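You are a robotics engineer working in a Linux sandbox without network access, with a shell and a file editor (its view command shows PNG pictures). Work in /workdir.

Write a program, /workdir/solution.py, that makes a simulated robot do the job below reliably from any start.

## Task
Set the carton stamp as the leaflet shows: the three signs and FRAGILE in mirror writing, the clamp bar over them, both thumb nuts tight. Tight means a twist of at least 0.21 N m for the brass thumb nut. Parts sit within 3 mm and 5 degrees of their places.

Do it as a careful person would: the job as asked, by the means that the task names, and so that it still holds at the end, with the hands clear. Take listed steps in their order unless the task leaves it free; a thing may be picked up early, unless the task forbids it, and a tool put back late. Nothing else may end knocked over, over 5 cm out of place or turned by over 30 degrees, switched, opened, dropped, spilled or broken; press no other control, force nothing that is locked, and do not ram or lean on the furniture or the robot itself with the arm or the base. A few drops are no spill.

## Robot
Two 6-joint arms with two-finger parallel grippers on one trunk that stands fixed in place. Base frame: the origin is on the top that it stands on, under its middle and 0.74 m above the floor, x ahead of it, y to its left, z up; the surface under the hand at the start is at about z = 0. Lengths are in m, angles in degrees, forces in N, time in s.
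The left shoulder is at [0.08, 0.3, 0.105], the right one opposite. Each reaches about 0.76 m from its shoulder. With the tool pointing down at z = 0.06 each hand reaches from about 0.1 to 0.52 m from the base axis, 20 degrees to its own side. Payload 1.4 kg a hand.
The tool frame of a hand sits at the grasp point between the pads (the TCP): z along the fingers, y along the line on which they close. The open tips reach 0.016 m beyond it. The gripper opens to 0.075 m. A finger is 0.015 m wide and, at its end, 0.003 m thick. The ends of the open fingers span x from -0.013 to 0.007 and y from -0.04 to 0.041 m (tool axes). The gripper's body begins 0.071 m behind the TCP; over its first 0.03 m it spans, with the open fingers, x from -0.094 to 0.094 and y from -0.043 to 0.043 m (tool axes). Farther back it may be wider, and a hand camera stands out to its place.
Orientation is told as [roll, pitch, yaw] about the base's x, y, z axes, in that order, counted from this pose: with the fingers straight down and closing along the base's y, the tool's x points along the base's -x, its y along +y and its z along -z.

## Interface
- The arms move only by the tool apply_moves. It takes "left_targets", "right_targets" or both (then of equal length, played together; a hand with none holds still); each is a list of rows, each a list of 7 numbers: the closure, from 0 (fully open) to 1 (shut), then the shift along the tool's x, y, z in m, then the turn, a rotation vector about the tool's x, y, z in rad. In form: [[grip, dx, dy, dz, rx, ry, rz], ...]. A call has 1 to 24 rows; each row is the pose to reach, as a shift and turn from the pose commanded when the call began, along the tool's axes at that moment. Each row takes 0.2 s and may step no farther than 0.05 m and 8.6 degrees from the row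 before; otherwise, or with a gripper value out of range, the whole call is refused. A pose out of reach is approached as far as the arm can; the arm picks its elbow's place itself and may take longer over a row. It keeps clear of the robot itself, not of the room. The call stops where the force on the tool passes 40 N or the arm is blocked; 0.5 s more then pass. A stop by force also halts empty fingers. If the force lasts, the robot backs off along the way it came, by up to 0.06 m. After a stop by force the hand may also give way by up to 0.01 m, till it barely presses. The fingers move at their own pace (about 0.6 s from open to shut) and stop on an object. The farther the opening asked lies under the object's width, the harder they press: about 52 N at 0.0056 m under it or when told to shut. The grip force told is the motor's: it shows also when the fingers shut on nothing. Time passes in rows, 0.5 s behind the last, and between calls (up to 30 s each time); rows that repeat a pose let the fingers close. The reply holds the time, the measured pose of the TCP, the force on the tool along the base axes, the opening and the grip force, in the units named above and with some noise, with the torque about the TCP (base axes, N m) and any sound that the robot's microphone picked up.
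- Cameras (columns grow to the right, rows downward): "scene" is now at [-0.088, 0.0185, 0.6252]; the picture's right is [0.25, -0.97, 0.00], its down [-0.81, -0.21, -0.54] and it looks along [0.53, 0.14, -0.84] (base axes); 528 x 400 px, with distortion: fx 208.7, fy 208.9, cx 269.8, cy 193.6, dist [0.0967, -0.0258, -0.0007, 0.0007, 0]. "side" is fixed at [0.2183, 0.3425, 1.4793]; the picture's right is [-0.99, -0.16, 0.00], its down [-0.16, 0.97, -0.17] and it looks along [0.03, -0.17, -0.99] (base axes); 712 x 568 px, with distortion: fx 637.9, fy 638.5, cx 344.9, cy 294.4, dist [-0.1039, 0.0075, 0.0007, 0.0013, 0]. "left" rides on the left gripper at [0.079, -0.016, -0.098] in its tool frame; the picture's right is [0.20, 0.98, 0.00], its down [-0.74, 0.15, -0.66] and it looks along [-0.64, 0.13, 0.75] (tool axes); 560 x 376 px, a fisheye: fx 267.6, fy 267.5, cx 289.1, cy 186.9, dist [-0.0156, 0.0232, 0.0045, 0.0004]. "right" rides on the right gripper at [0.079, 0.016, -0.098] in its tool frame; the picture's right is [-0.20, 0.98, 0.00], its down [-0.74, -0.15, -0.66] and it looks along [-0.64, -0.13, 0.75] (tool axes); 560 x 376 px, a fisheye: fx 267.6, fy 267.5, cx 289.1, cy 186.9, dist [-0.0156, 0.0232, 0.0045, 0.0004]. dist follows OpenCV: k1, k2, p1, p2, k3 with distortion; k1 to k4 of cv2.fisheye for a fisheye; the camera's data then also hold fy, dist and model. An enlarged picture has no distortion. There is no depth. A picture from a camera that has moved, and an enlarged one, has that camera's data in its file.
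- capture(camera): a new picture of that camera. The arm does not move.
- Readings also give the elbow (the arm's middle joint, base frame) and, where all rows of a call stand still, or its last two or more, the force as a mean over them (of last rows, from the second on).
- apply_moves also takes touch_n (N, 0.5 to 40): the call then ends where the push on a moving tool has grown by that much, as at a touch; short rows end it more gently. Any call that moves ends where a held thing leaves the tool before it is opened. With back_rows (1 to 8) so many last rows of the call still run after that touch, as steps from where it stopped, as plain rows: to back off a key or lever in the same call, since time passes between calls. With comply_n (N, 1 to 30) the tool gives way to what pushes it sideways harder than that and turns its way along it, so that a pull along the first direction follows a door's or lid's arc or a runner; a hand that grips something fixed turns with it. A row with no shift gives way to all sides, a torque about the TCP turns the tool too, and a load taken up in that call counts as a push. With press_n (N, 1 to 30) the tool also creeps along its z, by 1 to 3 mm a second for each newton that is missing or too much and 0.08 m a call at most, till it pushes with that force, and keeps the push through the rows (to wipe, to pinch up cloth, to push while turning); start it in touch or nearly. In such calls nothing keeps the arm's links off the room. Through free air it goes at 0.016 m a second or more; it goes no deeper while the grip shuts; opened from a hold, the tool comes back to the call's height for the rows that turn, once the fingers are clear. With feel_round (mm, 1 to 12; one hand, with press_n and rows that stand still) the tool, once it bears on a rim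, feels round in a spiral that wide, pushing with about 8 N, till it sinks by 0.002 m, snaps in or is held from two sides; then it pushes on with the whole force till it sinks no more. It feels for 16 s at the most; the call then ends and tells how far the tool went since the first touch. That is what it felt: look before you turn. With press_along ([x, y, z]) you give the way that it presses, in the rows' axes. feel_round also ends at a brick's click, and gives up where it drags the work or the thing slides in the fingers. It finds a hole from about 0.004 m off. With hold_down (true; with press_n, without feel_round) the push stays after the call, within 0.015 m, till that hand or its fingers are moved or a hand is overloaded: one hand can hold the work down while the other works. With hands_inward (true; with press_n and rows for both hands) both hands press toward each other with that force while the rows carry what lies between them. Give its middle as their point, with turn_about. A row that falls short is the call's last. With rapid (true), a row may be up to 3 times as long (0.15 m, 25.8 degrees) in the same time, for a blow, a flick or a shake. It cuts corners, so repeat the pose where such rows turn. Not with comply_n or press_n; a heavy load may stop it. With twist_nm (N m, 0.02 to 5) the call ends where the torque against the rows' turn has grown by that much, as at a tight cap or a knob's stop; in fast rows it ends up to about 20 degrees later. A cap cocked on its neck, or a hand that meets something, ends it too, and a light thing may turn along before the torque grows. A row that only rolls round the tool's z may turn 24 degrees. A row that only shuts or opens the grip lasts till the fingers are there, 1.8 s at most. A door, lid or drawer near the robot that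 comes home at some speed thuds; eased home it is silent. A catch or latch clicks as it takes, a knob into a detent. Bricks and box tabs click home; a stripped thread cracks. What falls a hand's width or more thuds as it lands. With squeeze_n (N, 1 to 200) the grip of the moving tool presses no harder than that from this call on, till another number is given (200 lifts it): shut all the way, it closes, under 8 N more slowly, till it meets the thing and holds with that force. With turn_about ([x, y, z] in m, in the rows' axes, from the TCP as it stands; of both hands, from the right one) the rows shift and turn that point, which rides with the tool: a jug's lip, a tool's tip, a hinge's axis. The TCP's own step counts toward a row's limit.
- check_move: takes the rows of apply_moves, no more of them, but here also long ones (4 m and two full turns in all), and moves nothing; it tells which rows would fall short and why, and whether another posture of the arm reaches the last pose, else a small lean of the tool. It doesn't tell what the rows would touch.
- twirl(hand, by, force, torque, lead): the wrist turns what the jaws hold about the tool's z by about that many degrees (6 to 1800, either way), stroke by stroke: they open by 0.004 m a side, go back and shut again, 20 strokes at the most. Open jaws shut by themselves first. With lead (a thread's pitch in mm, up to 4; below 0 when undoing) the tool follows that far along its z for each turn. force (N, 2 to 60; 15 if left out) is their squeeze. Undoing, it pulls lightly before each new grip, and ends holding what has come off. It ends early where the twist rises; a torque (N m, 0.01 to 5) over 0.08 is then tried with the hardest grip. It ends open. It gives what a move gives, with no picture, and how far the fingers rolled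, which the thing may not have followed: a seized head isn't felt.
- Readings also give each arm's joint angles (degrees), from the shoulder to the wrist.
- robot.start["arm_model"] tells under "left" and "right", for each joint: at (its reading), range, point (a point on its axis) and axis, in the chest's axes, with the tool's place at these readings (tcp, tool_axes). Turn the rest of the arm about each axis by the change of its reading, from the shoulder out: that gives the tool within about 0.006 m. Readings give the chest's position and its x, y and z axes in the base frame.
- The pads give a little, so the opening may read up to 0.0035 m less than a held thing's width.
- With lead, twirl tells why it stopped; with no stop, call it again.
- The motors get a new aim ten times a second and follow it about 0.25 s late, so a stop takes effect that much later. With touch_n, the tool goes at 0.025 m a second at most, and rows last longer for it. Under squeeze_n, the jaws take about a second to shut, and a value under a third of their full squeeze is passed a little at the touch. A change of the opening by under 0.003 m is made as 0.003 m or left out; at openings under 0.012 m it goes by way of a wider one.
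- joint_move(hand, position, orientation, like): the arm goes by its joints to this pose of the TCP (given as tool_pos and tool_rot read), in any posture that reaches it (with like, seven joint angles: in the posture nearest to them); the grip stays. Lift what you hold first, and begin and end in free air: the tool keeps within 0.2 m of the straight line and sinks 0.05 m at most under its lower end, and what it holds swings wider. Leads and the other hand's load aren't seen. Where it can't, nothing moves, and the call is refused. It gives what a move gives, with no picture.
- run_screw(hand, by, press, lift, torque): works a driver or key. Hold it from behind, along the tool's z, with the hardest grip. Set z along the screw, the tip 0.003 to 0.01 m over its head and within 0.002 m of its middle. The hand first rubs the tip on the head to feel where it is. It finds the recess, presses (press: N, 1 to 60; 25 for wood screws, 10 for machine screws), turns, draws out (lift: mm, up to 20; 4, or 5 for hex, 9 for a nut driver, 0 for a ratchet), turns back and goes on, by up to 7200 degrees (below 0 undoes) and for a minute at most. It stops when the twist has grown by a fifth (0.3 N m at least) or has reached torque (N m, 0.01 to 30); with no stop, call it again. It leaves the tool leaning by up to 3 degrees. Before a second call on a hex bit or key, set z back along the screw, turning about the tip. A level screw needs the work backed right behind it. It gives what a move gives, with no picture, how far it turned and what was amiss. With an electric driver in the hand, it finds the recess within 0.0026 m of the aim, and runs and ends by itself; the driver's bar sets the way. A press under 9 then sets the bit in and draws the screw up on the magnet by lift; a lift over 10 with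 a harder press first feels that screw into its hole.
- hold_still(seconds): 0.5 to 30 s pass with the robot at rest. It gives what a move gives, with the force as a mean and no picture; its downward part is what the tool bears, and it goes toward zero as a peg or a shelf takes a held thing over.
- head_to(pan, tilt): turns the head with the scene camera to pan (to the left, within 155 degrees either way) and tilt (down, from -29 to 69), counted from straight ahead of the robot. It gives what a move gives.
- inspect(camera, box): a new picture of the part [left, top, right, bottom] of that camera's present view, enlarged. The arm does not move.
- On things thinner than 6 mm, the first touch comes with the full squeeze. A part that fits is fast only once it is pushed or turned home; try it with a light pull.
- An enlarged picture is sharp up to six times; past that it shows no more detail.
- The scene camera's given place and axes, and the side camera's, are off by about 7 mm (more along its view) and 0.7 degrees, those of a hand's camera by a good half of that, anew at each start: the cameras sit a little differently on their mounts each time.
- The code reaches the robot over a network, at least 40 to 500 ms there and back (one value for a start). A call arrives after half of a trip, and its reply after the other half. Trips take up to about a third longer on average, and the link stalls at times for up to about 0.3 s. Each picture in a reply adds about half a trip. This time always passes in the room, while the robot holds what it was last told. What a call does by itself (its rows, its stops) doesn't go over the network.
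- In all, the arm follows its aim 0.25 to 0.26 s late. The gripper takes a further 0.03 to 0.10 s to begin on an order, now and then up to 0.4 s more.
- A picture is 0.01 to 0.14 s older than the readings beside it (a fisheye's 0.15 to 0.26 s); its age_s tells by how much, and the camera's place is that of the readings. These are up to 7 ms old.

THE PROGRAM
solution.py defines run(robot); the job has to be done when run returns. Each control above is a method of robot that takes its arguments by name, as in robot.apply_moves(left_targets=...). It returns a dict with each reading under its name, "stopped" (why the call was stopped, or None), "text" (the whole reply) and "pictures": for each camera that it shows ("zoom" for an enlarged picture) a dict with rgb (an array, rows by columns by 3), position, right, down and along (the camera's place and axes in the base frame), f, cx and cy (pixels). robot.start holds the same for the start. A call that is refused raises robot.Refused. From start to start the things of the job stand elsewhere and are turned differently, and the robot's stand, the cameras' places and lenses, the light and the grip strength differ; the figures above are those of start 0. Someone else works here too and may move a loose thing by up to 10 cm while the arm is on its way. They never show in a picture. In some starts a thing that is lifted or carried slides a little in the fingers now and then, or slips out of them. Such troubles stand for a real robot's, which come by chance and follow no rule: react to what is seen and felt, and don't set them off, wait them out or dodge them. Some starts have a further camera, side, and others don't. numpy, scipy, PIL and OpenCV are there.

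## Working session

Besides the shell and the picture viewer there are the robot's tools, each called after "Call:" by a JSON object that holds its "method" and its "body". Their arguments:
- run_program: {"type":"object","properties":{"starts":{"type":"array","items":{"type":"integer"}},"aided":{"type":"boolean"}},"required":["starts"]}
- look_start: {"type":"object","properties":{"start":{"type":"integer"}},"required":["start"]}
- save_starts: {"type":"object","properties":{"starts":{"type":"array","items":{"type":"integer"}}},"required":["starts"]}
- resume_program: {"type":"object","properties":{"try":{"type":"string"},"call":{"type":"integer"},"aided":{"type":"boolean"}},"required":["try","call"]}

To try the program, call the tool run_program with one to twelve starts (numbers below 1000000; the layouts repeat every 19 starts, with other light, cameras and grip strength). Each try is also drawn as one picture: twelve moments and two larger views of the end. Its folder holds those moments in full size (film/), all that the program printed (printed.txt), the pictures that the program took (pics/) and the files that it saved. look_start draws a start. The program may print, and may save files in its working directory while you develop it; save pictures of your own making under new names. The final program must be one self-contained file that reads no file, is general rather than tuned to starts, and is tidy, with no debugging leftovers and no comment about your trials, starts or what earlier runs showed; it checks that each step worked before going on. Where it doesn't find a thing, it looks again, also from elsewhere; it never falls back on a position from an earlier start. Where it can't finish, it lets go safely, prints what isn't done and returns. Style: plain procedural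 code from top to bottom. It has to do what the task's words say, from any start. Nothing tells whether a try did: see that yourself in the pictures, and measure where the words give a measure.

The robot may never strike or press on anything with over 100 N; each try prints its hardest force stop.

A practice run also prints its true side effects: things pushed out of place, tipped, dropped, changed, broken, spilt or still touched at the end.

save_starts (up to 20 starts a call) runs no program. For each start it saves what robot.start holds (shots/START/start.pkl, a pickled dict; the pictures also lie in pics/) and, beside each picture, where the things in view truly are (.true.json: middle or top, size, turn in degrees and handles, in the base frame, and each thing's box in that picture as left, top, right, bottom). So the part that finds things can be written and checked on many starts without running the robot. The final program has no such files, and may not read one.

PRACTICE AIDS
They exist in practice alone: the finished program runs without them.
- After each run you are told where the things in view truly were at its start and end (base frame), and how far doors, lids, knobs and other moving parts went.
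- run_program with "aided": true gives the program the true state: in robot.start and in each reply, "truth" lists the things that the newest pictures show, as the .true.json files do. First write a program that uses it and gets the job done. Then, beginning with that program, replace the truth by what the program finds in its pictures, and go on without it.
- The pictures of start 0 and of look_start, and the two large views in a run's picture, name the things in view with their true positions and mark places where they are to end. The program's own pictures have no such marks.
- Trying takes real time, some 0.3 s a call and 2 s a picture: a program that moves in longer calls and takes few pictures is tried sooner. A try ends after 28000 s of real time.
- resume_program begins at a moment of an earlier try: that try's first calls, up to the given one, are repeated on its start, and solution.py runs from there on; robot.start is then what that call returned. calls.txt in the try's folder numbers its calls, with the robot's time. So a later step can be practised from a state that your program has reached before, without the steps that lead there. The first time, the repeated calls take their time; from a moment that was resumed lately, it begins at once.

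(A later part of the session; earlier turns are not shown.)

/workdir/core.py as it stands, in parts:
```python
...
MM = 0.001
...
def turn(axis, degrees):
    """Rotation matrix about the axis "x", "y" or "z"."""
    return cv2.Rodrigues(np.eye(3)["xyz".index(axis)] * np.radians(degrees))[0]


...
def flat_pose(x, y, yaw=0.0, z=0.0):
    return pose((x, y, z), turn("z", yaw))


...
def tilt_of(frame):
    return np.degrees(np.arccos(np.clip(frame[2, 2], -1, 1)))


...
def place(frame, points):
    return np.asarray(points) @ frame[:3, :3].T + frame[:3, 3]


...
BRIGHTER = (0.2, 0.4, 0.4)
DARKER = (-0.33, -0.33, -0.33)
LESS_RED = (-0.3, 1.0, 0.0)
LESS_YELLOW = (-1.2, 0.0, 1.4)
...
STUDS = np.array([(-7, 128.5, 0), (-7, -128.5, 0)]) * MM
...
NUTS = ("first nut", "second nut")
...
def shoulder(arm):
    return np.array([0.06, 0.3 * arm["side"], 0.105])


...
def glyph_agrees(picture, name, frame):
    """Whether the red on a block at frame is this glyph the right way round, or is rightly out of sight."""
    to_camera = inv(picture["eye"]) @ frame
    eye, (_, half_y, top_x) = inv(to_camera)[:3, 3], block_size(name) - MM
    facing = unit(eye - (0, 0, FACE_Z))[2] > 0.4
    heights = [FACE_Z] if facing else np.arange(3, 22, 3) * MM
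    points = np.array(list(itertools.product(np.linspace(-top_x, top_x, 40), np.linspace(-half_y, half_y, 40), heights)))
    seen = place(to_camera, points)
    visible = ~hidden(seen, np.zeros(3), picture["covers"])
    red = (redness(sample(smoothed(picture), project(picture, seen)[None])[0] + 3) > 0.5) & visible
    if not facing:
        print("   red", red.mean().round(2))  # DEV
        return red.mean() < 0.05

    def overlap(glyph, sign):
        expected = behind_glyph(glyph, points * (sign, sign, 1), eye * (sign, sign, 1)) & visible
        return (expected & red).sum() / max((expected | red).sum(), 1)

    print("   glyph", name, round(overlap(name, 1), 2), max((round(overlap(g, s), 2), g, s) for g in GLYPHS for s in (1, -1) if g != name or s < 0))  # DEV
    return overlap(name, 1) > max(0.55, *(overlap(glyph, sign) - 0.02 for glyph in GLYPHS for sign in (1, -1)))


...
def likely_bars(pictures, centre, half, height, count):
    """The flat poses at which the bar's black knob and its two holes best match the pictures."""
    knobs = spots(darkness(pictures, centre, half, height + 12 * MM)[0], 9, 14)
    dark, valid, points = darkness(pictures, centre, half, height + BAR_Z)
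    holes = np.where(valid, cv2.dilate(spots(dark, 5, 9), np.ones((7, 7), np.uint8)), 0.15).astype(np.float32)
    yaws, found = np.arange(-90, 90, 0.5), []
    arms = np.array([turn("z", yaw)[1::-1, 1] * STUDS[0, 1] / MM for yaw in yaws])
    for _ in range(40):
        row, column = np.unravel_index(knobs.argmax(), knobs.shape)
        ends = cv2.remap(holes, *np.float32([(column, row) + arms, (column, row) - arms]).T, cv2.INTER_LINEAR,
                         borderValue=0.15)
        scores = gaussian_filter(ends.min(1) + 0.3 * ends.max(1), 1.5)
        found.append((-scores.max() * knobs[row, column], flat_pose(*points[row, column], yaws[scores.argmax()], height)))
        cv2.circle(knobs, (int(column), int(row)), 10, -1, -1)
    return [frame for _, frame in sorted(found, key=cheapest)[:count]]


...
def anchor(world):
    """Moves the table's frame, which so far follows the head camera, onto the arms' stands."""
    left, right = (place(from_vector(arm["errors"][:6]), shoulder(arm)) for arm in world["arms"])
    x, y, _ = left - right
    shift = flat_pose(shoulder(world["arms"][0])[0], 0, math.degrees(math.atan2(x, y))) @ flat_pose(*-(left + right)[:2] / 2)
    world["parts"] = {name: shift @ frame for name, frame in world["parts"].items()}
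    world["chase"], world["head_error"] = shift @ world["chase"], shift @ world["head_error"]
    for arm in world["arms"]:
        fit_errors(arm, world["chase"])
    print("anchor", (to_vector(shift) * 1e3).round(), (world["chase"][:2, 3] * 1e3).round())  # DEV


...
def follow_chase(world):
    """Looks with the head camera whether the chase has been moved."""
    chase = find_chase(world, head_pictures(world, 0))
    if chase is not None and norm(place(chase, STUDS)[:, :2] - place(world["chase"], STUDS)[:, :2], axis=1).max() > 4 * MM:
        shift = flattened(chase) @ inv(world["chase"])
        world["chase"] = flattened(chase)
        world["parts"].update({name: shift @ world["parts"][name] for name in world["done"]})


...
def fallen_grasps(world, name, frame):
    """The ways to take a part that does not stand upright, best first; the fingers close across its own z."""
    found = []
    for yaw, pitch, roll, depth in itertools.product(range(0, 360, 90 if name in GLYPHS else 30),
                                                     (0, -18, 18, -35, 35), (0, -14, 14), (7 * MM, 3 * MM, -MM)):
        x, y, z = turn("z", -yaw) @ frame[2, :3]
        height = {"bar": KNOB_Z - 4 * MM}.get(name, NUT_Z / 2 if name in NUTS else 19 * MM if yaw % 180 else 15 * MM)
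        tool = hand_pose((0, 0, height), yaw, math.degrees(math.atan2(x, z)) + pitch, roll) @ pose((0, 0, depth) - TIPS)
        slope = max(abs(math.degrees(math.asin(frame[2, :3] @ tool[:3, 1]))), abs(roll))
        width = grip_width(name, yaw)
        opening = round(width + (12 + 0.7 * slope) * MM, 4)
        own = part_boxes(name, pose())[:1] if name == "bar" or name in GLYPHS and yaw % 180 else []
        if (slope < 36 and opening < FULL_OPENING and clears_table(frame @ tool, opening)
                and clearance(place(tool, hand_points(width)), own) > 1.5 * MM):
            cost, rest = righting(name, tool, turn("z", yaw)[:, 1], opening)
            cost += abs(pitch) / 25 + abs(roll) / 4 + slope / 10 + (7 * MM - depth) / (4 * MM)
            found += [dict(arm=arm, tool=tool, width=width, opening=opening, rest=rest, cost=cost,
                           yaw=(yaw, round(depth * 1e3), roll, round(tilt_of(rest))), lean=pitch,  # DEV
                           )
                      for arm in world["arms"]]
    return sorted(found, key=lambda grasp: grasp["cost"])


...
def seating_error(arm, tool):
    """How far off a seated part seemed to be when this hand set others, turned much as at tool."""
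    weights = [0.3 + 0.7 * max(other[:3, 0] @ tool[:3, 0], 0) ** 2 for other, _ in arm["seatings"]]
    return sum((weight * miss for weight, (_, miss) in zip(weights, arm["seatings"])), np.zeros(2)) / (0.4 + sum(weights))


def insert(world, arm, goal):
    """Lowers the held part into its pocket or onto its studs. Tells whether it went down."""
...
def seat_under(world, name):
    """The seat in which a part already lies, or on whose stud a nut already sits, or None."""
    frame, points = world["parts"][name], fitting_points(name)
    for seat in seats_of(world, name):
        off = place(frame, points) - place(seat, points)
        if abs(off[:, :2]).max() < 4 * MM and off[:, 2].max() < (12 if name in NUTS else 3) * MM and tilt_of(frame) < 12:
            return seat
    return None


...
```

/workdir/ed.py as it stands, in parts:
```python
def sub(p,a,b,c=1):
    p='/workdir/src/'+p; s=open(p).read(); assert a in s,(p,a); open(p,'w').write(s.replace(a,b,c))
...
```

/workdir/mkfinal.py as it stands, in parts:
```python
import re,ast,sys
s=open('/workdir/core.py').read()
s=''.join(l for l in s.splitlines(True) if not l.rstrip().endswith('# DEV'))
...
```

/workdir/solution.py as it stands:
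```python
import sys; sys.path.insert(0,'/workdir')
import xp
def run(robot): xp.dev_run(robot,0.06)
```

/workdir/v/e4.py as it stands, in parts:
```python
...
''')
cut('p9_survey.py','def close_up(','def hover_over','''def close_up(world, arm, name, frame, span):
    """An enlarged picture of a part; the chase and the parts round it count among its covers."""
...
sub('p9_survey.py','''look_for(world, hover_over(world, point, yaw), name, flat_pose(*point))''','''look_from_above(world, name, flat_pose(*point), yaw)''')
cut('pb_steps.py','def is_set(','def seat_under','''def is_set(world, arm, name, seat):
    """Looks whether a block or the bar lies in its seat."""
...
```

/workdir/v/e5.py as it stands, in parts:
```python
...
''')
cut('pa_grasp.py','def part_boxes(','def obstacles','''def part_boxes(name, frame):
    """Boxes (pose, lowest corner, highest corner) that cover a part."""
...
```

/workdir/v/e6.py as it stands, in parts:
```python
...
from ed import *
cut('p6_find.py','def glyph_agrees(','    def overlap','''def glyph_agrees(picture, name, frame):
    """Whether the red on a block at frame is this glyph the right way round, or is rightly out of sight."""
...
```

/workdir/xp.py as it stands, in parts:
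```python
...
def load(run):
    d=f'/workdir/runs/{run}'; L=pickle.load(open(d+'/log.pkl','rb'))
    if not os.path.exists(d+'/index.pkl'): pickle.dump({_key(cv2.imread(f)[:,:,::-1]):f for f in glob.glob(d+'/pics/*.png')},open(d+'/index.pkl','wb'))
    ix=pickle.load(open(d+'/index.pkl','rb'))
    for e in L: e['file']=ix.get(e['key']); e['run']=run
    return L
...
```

```bash
cd /workdir && cat > /tmp/e2.py <<'E'
import sys; sys.path.insert(0,'/workdir')
from ed import *
sub('p2_math.py','DARKER = (-0.33, -0.33, -0.33)\n','')
sub('pa_grasp.py','x, y, z = turn("z", -yaw) @ frame[2, :3]','x, _, z = turn("z", -yaw) @ frame[2, :3]')
sub('p6_find.py','''    points = np.array(list(itertools.product(np.linspace(-top_x, top_x, 40), np.linspace(-half_y, half_y, 40), heights)))
''','''    across = np.linspace(-1, 1, 40)
    points = np.array(list(itertools.product(across * top_x, across * half_y, heights)))
''')
sub('p6_find.py','''        found.append((-scores.max() * knobs[row, column], flat_pose(*points[row, column], yaws[scores.argmax()], height)))
''','''        frame = flat_pose(*points[row, column], yaws[scores.argmax()], height)
        found.append((-scores.max() * knobs[row, column], frame))
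''')
sub('p8_plan.py','''    shift = flat_pose(shoulder(world["arms"][0])[0], 0, math.degrees(math.atan2(x, y))) @ flat_pose(*-(left + right)[:2] / 2)
''','''    middle = flat_pose(shoulder(world["arms"][0])[0], 0, math.degrees(math.atan2(x, y)))
    shift = middle @ flat_pose(*-(left + right)[:2] / 2)
''')
sub('p9_survey.py','''    if chase is not None and norm(place(chase, STUDS)[:, :2] - place(world["chase"], STUDS)[:, :2], axis=1).max() > 4 * MM:
''','''    if chase is not None and abs(place(chase, STUDS) - place(world["chase"], STUDS))[:, :2].max() > 4 * MM:
''')
sub('pb_steps.py','''    return sum((weight * miss for weight, (_, miss) in zip(weights, arm["seatings"])), np.zeros(2)) / (0.4 + sum(weights))
''','''    return sum(weight * miss for weight, (_, miss) in zip(weights, arm["seatings"])) / (0.4 + sum(weights))
''')
sub('pb_steps.py','''        if abs(off[:, :2]).max() < 4 * MM and off[:, 2].max() < (12 if name in NUTS else 3) * MM and tilt_of(frame) < 12:
''','''        low = off[:, 2].max() < (12 if name in NUTS else 3) * MM
        if low and abs(off[:, :2]).max() < 4 * MM and tilt_of(frame) < 12:
''')
E
python3 /tmp/e2.py && ./build.sh && python3 mkfinal.py && cp final.py solution.py && python3 -c "import solution"; grep -n "grasp\[\"yaw\"\]\|rest=pose()" -A2 final.py | head
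```

```text
unused ['run']
2190 lines; long: []
prints ['print("The robot refused a call:", refusal)', 'print("Not done: " + ", ".join(not_done(world)) if not_done(world) else "The stamp is set.")'] False
1527:    return dict(arm=arm, tool=tool, width=width, opening=opening, rest=pose(),
1528-                cost=abs(pitch) / 20 + max(pitch, 0) / 10 + abs(roll) / 3 + abs(aside) / 0.01)
1529-
```

Call:
{"method": "run_program", "body": {"starts": [18,19]}}

```text
start 18: the program ran to its end; ended at 1525 s after 752 calls; force stops 0; side effects: none; picture: runs/032_start18/film.png
truly, at the start (base frame, m): letter f type block middle [0.392, 0.104, 0.014], turned 54.0 degrees; letter r type block middle [0.352, 0.203, 0.014], turned -158.0 degrees; letter a type block middle [0.183, 0.137, 0.014], turned -72.0 degrees; letter g type block middle [0.328, 0.046, 0.014], turned -141.0 degrees; letter i type block middle [0.176, 0.008, 0.014], turned 60.0 degrees; letter l type block middle [0.207, 0.193, 0.014], turned -21.0 degrees; letter e type block middle [0.452, 0.123, 0.014], turned 47.0 degrees; arrows type block middle [0.191, -0.456, 0.014], turned 13.0 degrees; umbrella type block middle [0.114, -0.435, 0.014], turned 35.0 degrees; glass type block middle [0.521, -0.238, 0.014], turned -114.0 degrees; clamp bar middle [0.434, -0.152, 0.009], turned -94.0 degrees; brass thumb nut middle [0.443, -0.365, 0.006], turned 77.0 degrees; brass thumb nut middle [0.178, -0.221, 0.006], turned 126.0 degrees; letter k type block middle [0.407, 0.21, 0.014], turned -90.0 degrees; iron type chase middle [0.327, -0.15, 0.015], turned -90.0 degrees; letter p type block middle [0.275, 0.144, 0.014], turned 0.0 degrees
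truly, at the end (base frame, m): letter f type block middle [0.294, -0.226, 0.019], turned -90.0 degrees; letter r type block middle [0.294, -0.201, 0.019], turned -90.0 degrees; letter a type block middle [0.294, -0.175, 0.019], turned -90.0 degrees; letter g type block middle [0.294, -0.15, 0.019], turned -91.0 degrees; letter i type block middle [0.294, -0.125, 0.019], turned 90.0 degrees; letter l type block middle [0.294, -0.099, 0.019], turned -90.0 degrees; letter e type block middle [0.294, -0.074, 0.019], turned -90.0 degrees; arrows type block middle [0.352, -0.208, 0.019], turned -90.0 degrees; umbrella type block middle [0.353, -0.15, 0.019], turned -90.0 degrees; glass type block middle [0.353, -0.092, 0.019], turned -90.0 degrees; clamp bar middle [0.319, -0.151, 0.022], turned -90.0 degrees; brass thumb nut middle [0.32, -0.022, 0.025], turned -70.0 degrees; brass thumb nut middle [0.32, -0.278, 0.025], turned 97.0 degrees; letter p type block middle [0.275, 0.144, 0.014], turned 0.0 degrees; letter k type block middle [0.407, 0.21, 0.014], turned -90.0 degrees; iron type chase middle [0.327, -0.15, 0.015], turned -90.0 degrees
The stamp is set.

start 19: the program ran to its end; ended at 1507 s after 778 calls; force stops 0; side effects: none; picture: runs/032_start19/film.png
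truly, at the start (base frame, m): letter f type block middle [0.148, 0.128, 0.014], turned -49.0 degrees; letter r type block middle [0.13, 0.456, 0.014], turned 25.0 degrees; letter a type block middle [0.195, 0.023, 0.014], turned 166.0 degrees; letter g type block middle [0.347, 0.342, 0.014], turned 139.0 degrees; letter i type block middle [0.323, 0.413, 0.014], turned -68.0 degrees; letter l type block middle [0.272, 0.543, 0.014], turned 63.0 degrees; letter e type block middle [0.176, 0.076, 0.014], turned -52.0 degrees; arrows type block middle [0.393, -0.163, 0.014], turned -64.0 degrees; umbrella type block middle [0.349, -0.242, 0.014], turned -53.0 degrees; glass type block middle [0.468, -0.153, 0.014], turned 13.0 degrees; clamp bar middle [0.441, 0.171, 0.009], turned -99.0 degrees; brass thumb nut middle [0.286, -0.329, 0.006], turned 134.0 degrees; brass thumb nut middle [0.195, -0.188, 0.006], turned -70.0 degrees; letter k type block middle [0.407, 0.41, 0.014], turned -90.0 degrees; letter p type block middle [0.275, 0.344, 0.014], turned 0.0 degrees; carton stamp leaflet middle [0.635, 0.263, 0.133], turned -99.0 degrees
truly, at the end (base frame, m): letter f type block middle [0.294, -0.026, 0.019], turned -90.0 degrees; letter r type block middle [0.294, -0.001, 0.019], turned -90.0 degrees; letter a type block middle [0.294, 0.025, 0.019], turned -90.0 degrees; letter g type block middle [0.294, 0.05, 0.019], turned -91.0 degrees; letter i type block middle [0.294, 0.075, 0.019], turned 90.0 degrees; letter l type block middle [0.294, 0.101, 0.019], turned -89.0 degrees; letter e type block middle [0.294, 0.126, 0.019], turned -90.0 degrees; arrows type block middle [0.352, -0.008, 0.019], turned -90.0 degrees; umbrella type block middle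 [0.353, 0.05, 0.019], turned -90.0 degrees; glass type block middle [0.353, 0.108, 0.019], turned -90.0 degrees; clamp bar middle [0.319, 0.051, 0.022], turned -90.0 degrees; brass thumb nut middle [0.32, -0.078, 0.025], turned -108.0 degrees; brass thumb nut middle [0.32, 0.178, 0.025], turned -21.0 degrees; letter p type block middle [0.275, 0.344, 0.014], turned 0.0 degrees; letter k type block middle [0.407, 0.41, 0.014], turned -90.0 degrees
The stamp is set.
```

View /workdir/runs/032_start19/film.png

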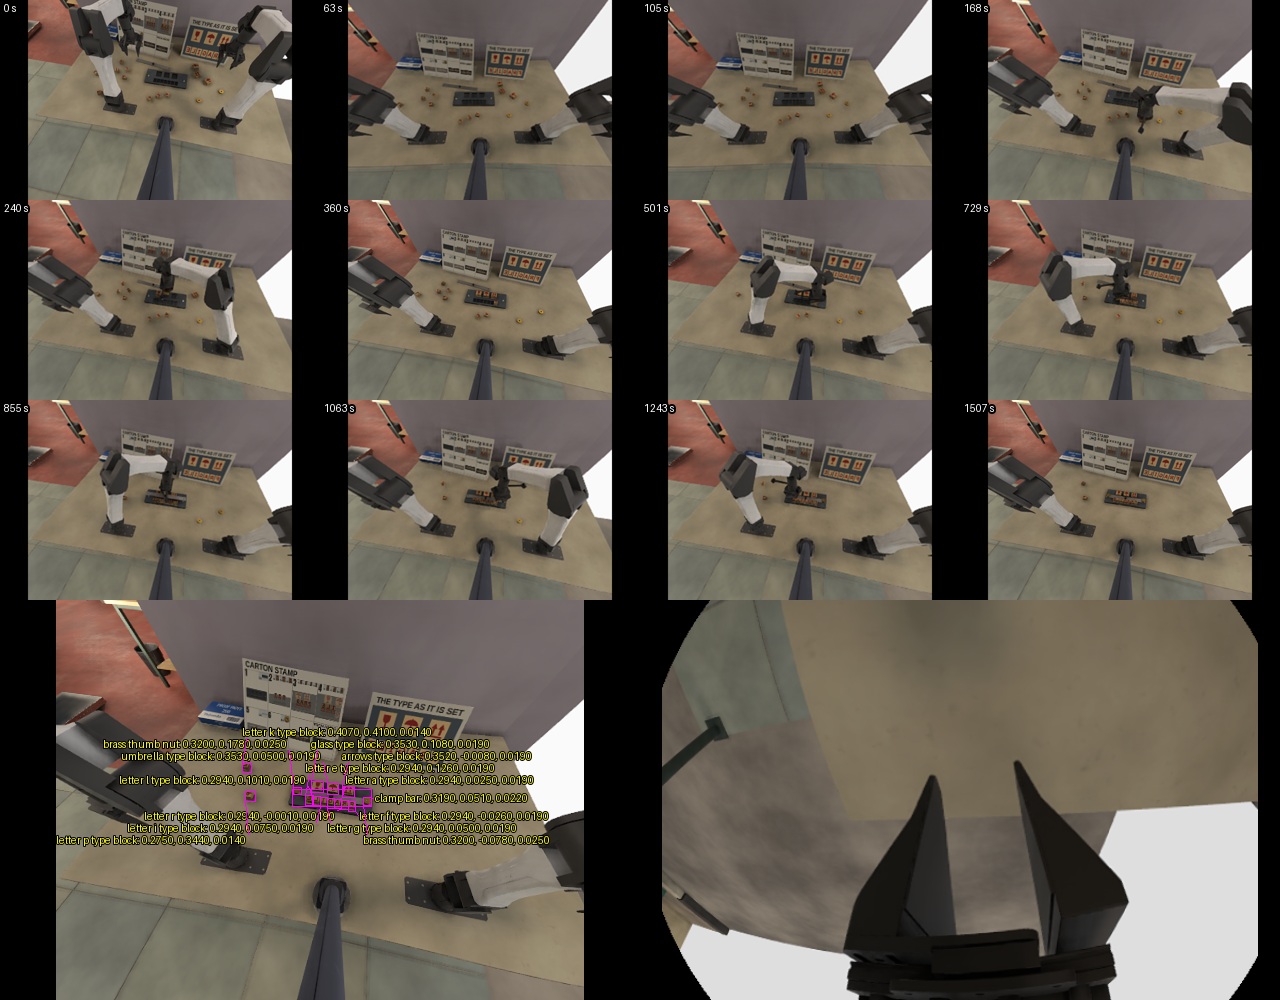

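```bash
cd /workdir && cp final.py v/final_032.py && ls runs/032_start19 runs/032_start19/film && ls runs/032_start19/pics | head -30 && ls start0/pics
```

```text
runs/032_start19:
calls.txt
film
film.png
pics
printed.txt
solution.py

runs/032_start19/film:
00_0s.png
01_63s.png
02_105s.png
03_168s.png
04_240s.png
05_360s.png
06_501s.png
07_729s.png
08_855s.png
09_1063s.png
10_1243s.png
11_1507s.png
000_left.json
000_left.png
000_right.json
000_right.png
000_scene.json
000_scene.png
000_side.json
000_side.png
007_scene.json
007_scene.png
008_zoom.json
008_zoom.png
009_zoom.json
009_zoom.png
010_zoom.json
010_zoom.png
011_zoom.json
011_zoom.png
012_zoom.json
012_zoom.png
013_zoom.json
013_zoom.png
014_zoom.json
014_zoom.png
015_zoom.json
015_zoom.png
016_zoom.json
016_zoom.png
017_zoom.json
017_zoom.png
000_left.json
000_left.png
000_right.json
000_right.png
000_scene.json
000_scene.png
000_side.json
000_side.png
```

```bash
cd /workdir && cat > /tmp/c.py <<'E'
import json,glob,cv2,numpy as np
out=[]
for i in range(19):
    for f in sorted(glob.glob(f'shots/{i}/pics/*.true.json')):
        if 'scene' not in f: continue
        T=json.load(open(f)); T=T if isinstance(T,list) else T.get('things',T)
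        im=cv2.imread(f.replace('.true.json','.png'))
        names=[t['name'] for t in T]
        if i==0: print(names, T[0].keys())
        c=im[0:200,:]
        out.append(c)
rows=[np.hstack(out[k:k+3]+[np.zeros_like(out[0])]*(3-len(out[k:k+3]))) for k in range(0,len(out),3)]
cv2.imwrite('v/a.png',np.vstack(rows))
E
python3 /tmp/c.py
```

```text
['letter f type block', 'letter r type block', 'letter a type block', 'letter g type block', 'letter i type block', 'letter l type block', 'letter e type block', 'arrows type block', 'umbrella type block', 'glass type block', 'clamp bar', 'brass thumb nut', 'brass thumb nut', 'letter k type block', 'letter p type block', 'carton stamp leaflet'] dict_keys(['name', 'centre', 'size', 'yaw', 'tilt', 'foot_top_z', 'box'])
```

View /workdir/v/a.png

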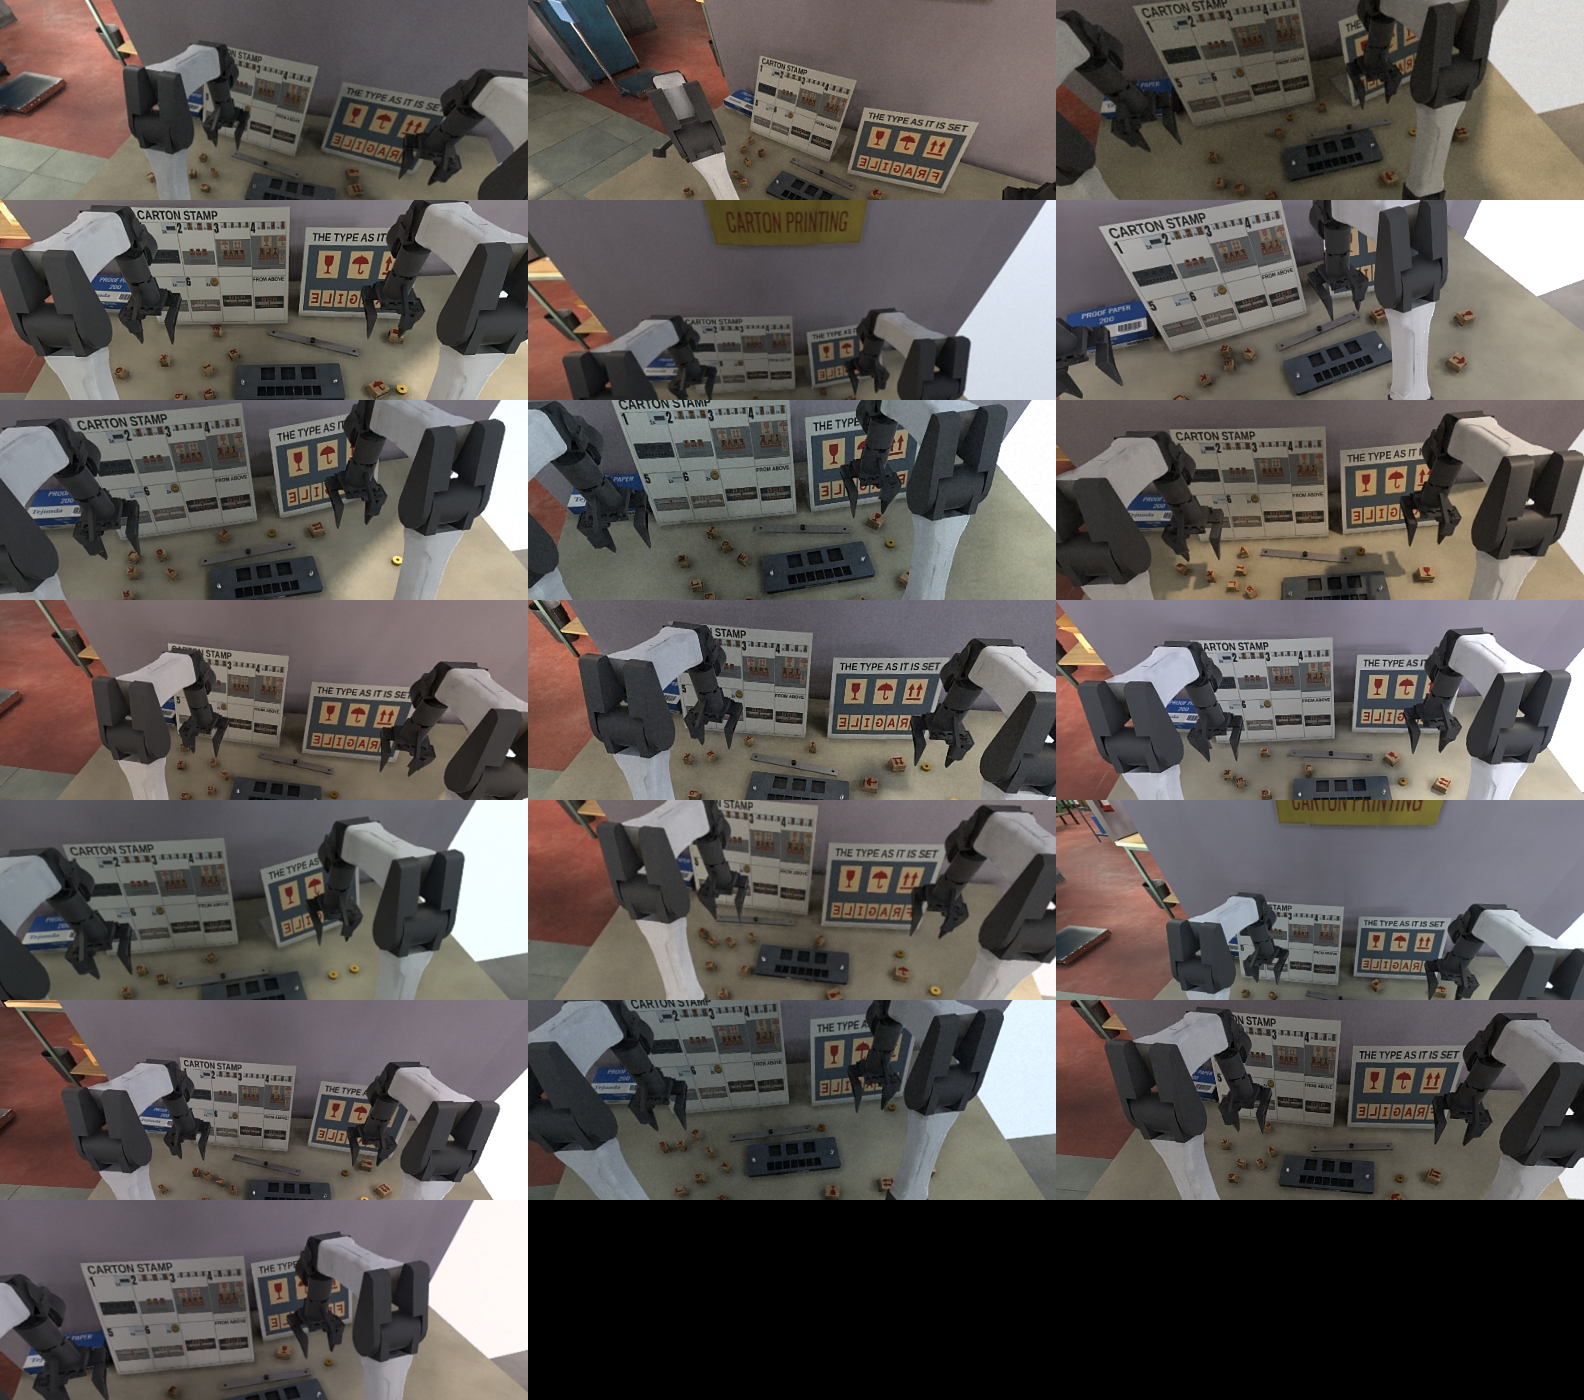

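```bash
cd /workdir && cp dev_solution.py solution.py && cat solution.py
```

```text
import sys; sys.path.insert(0,'/workdir')
import xp
run=xp.dev_run
```

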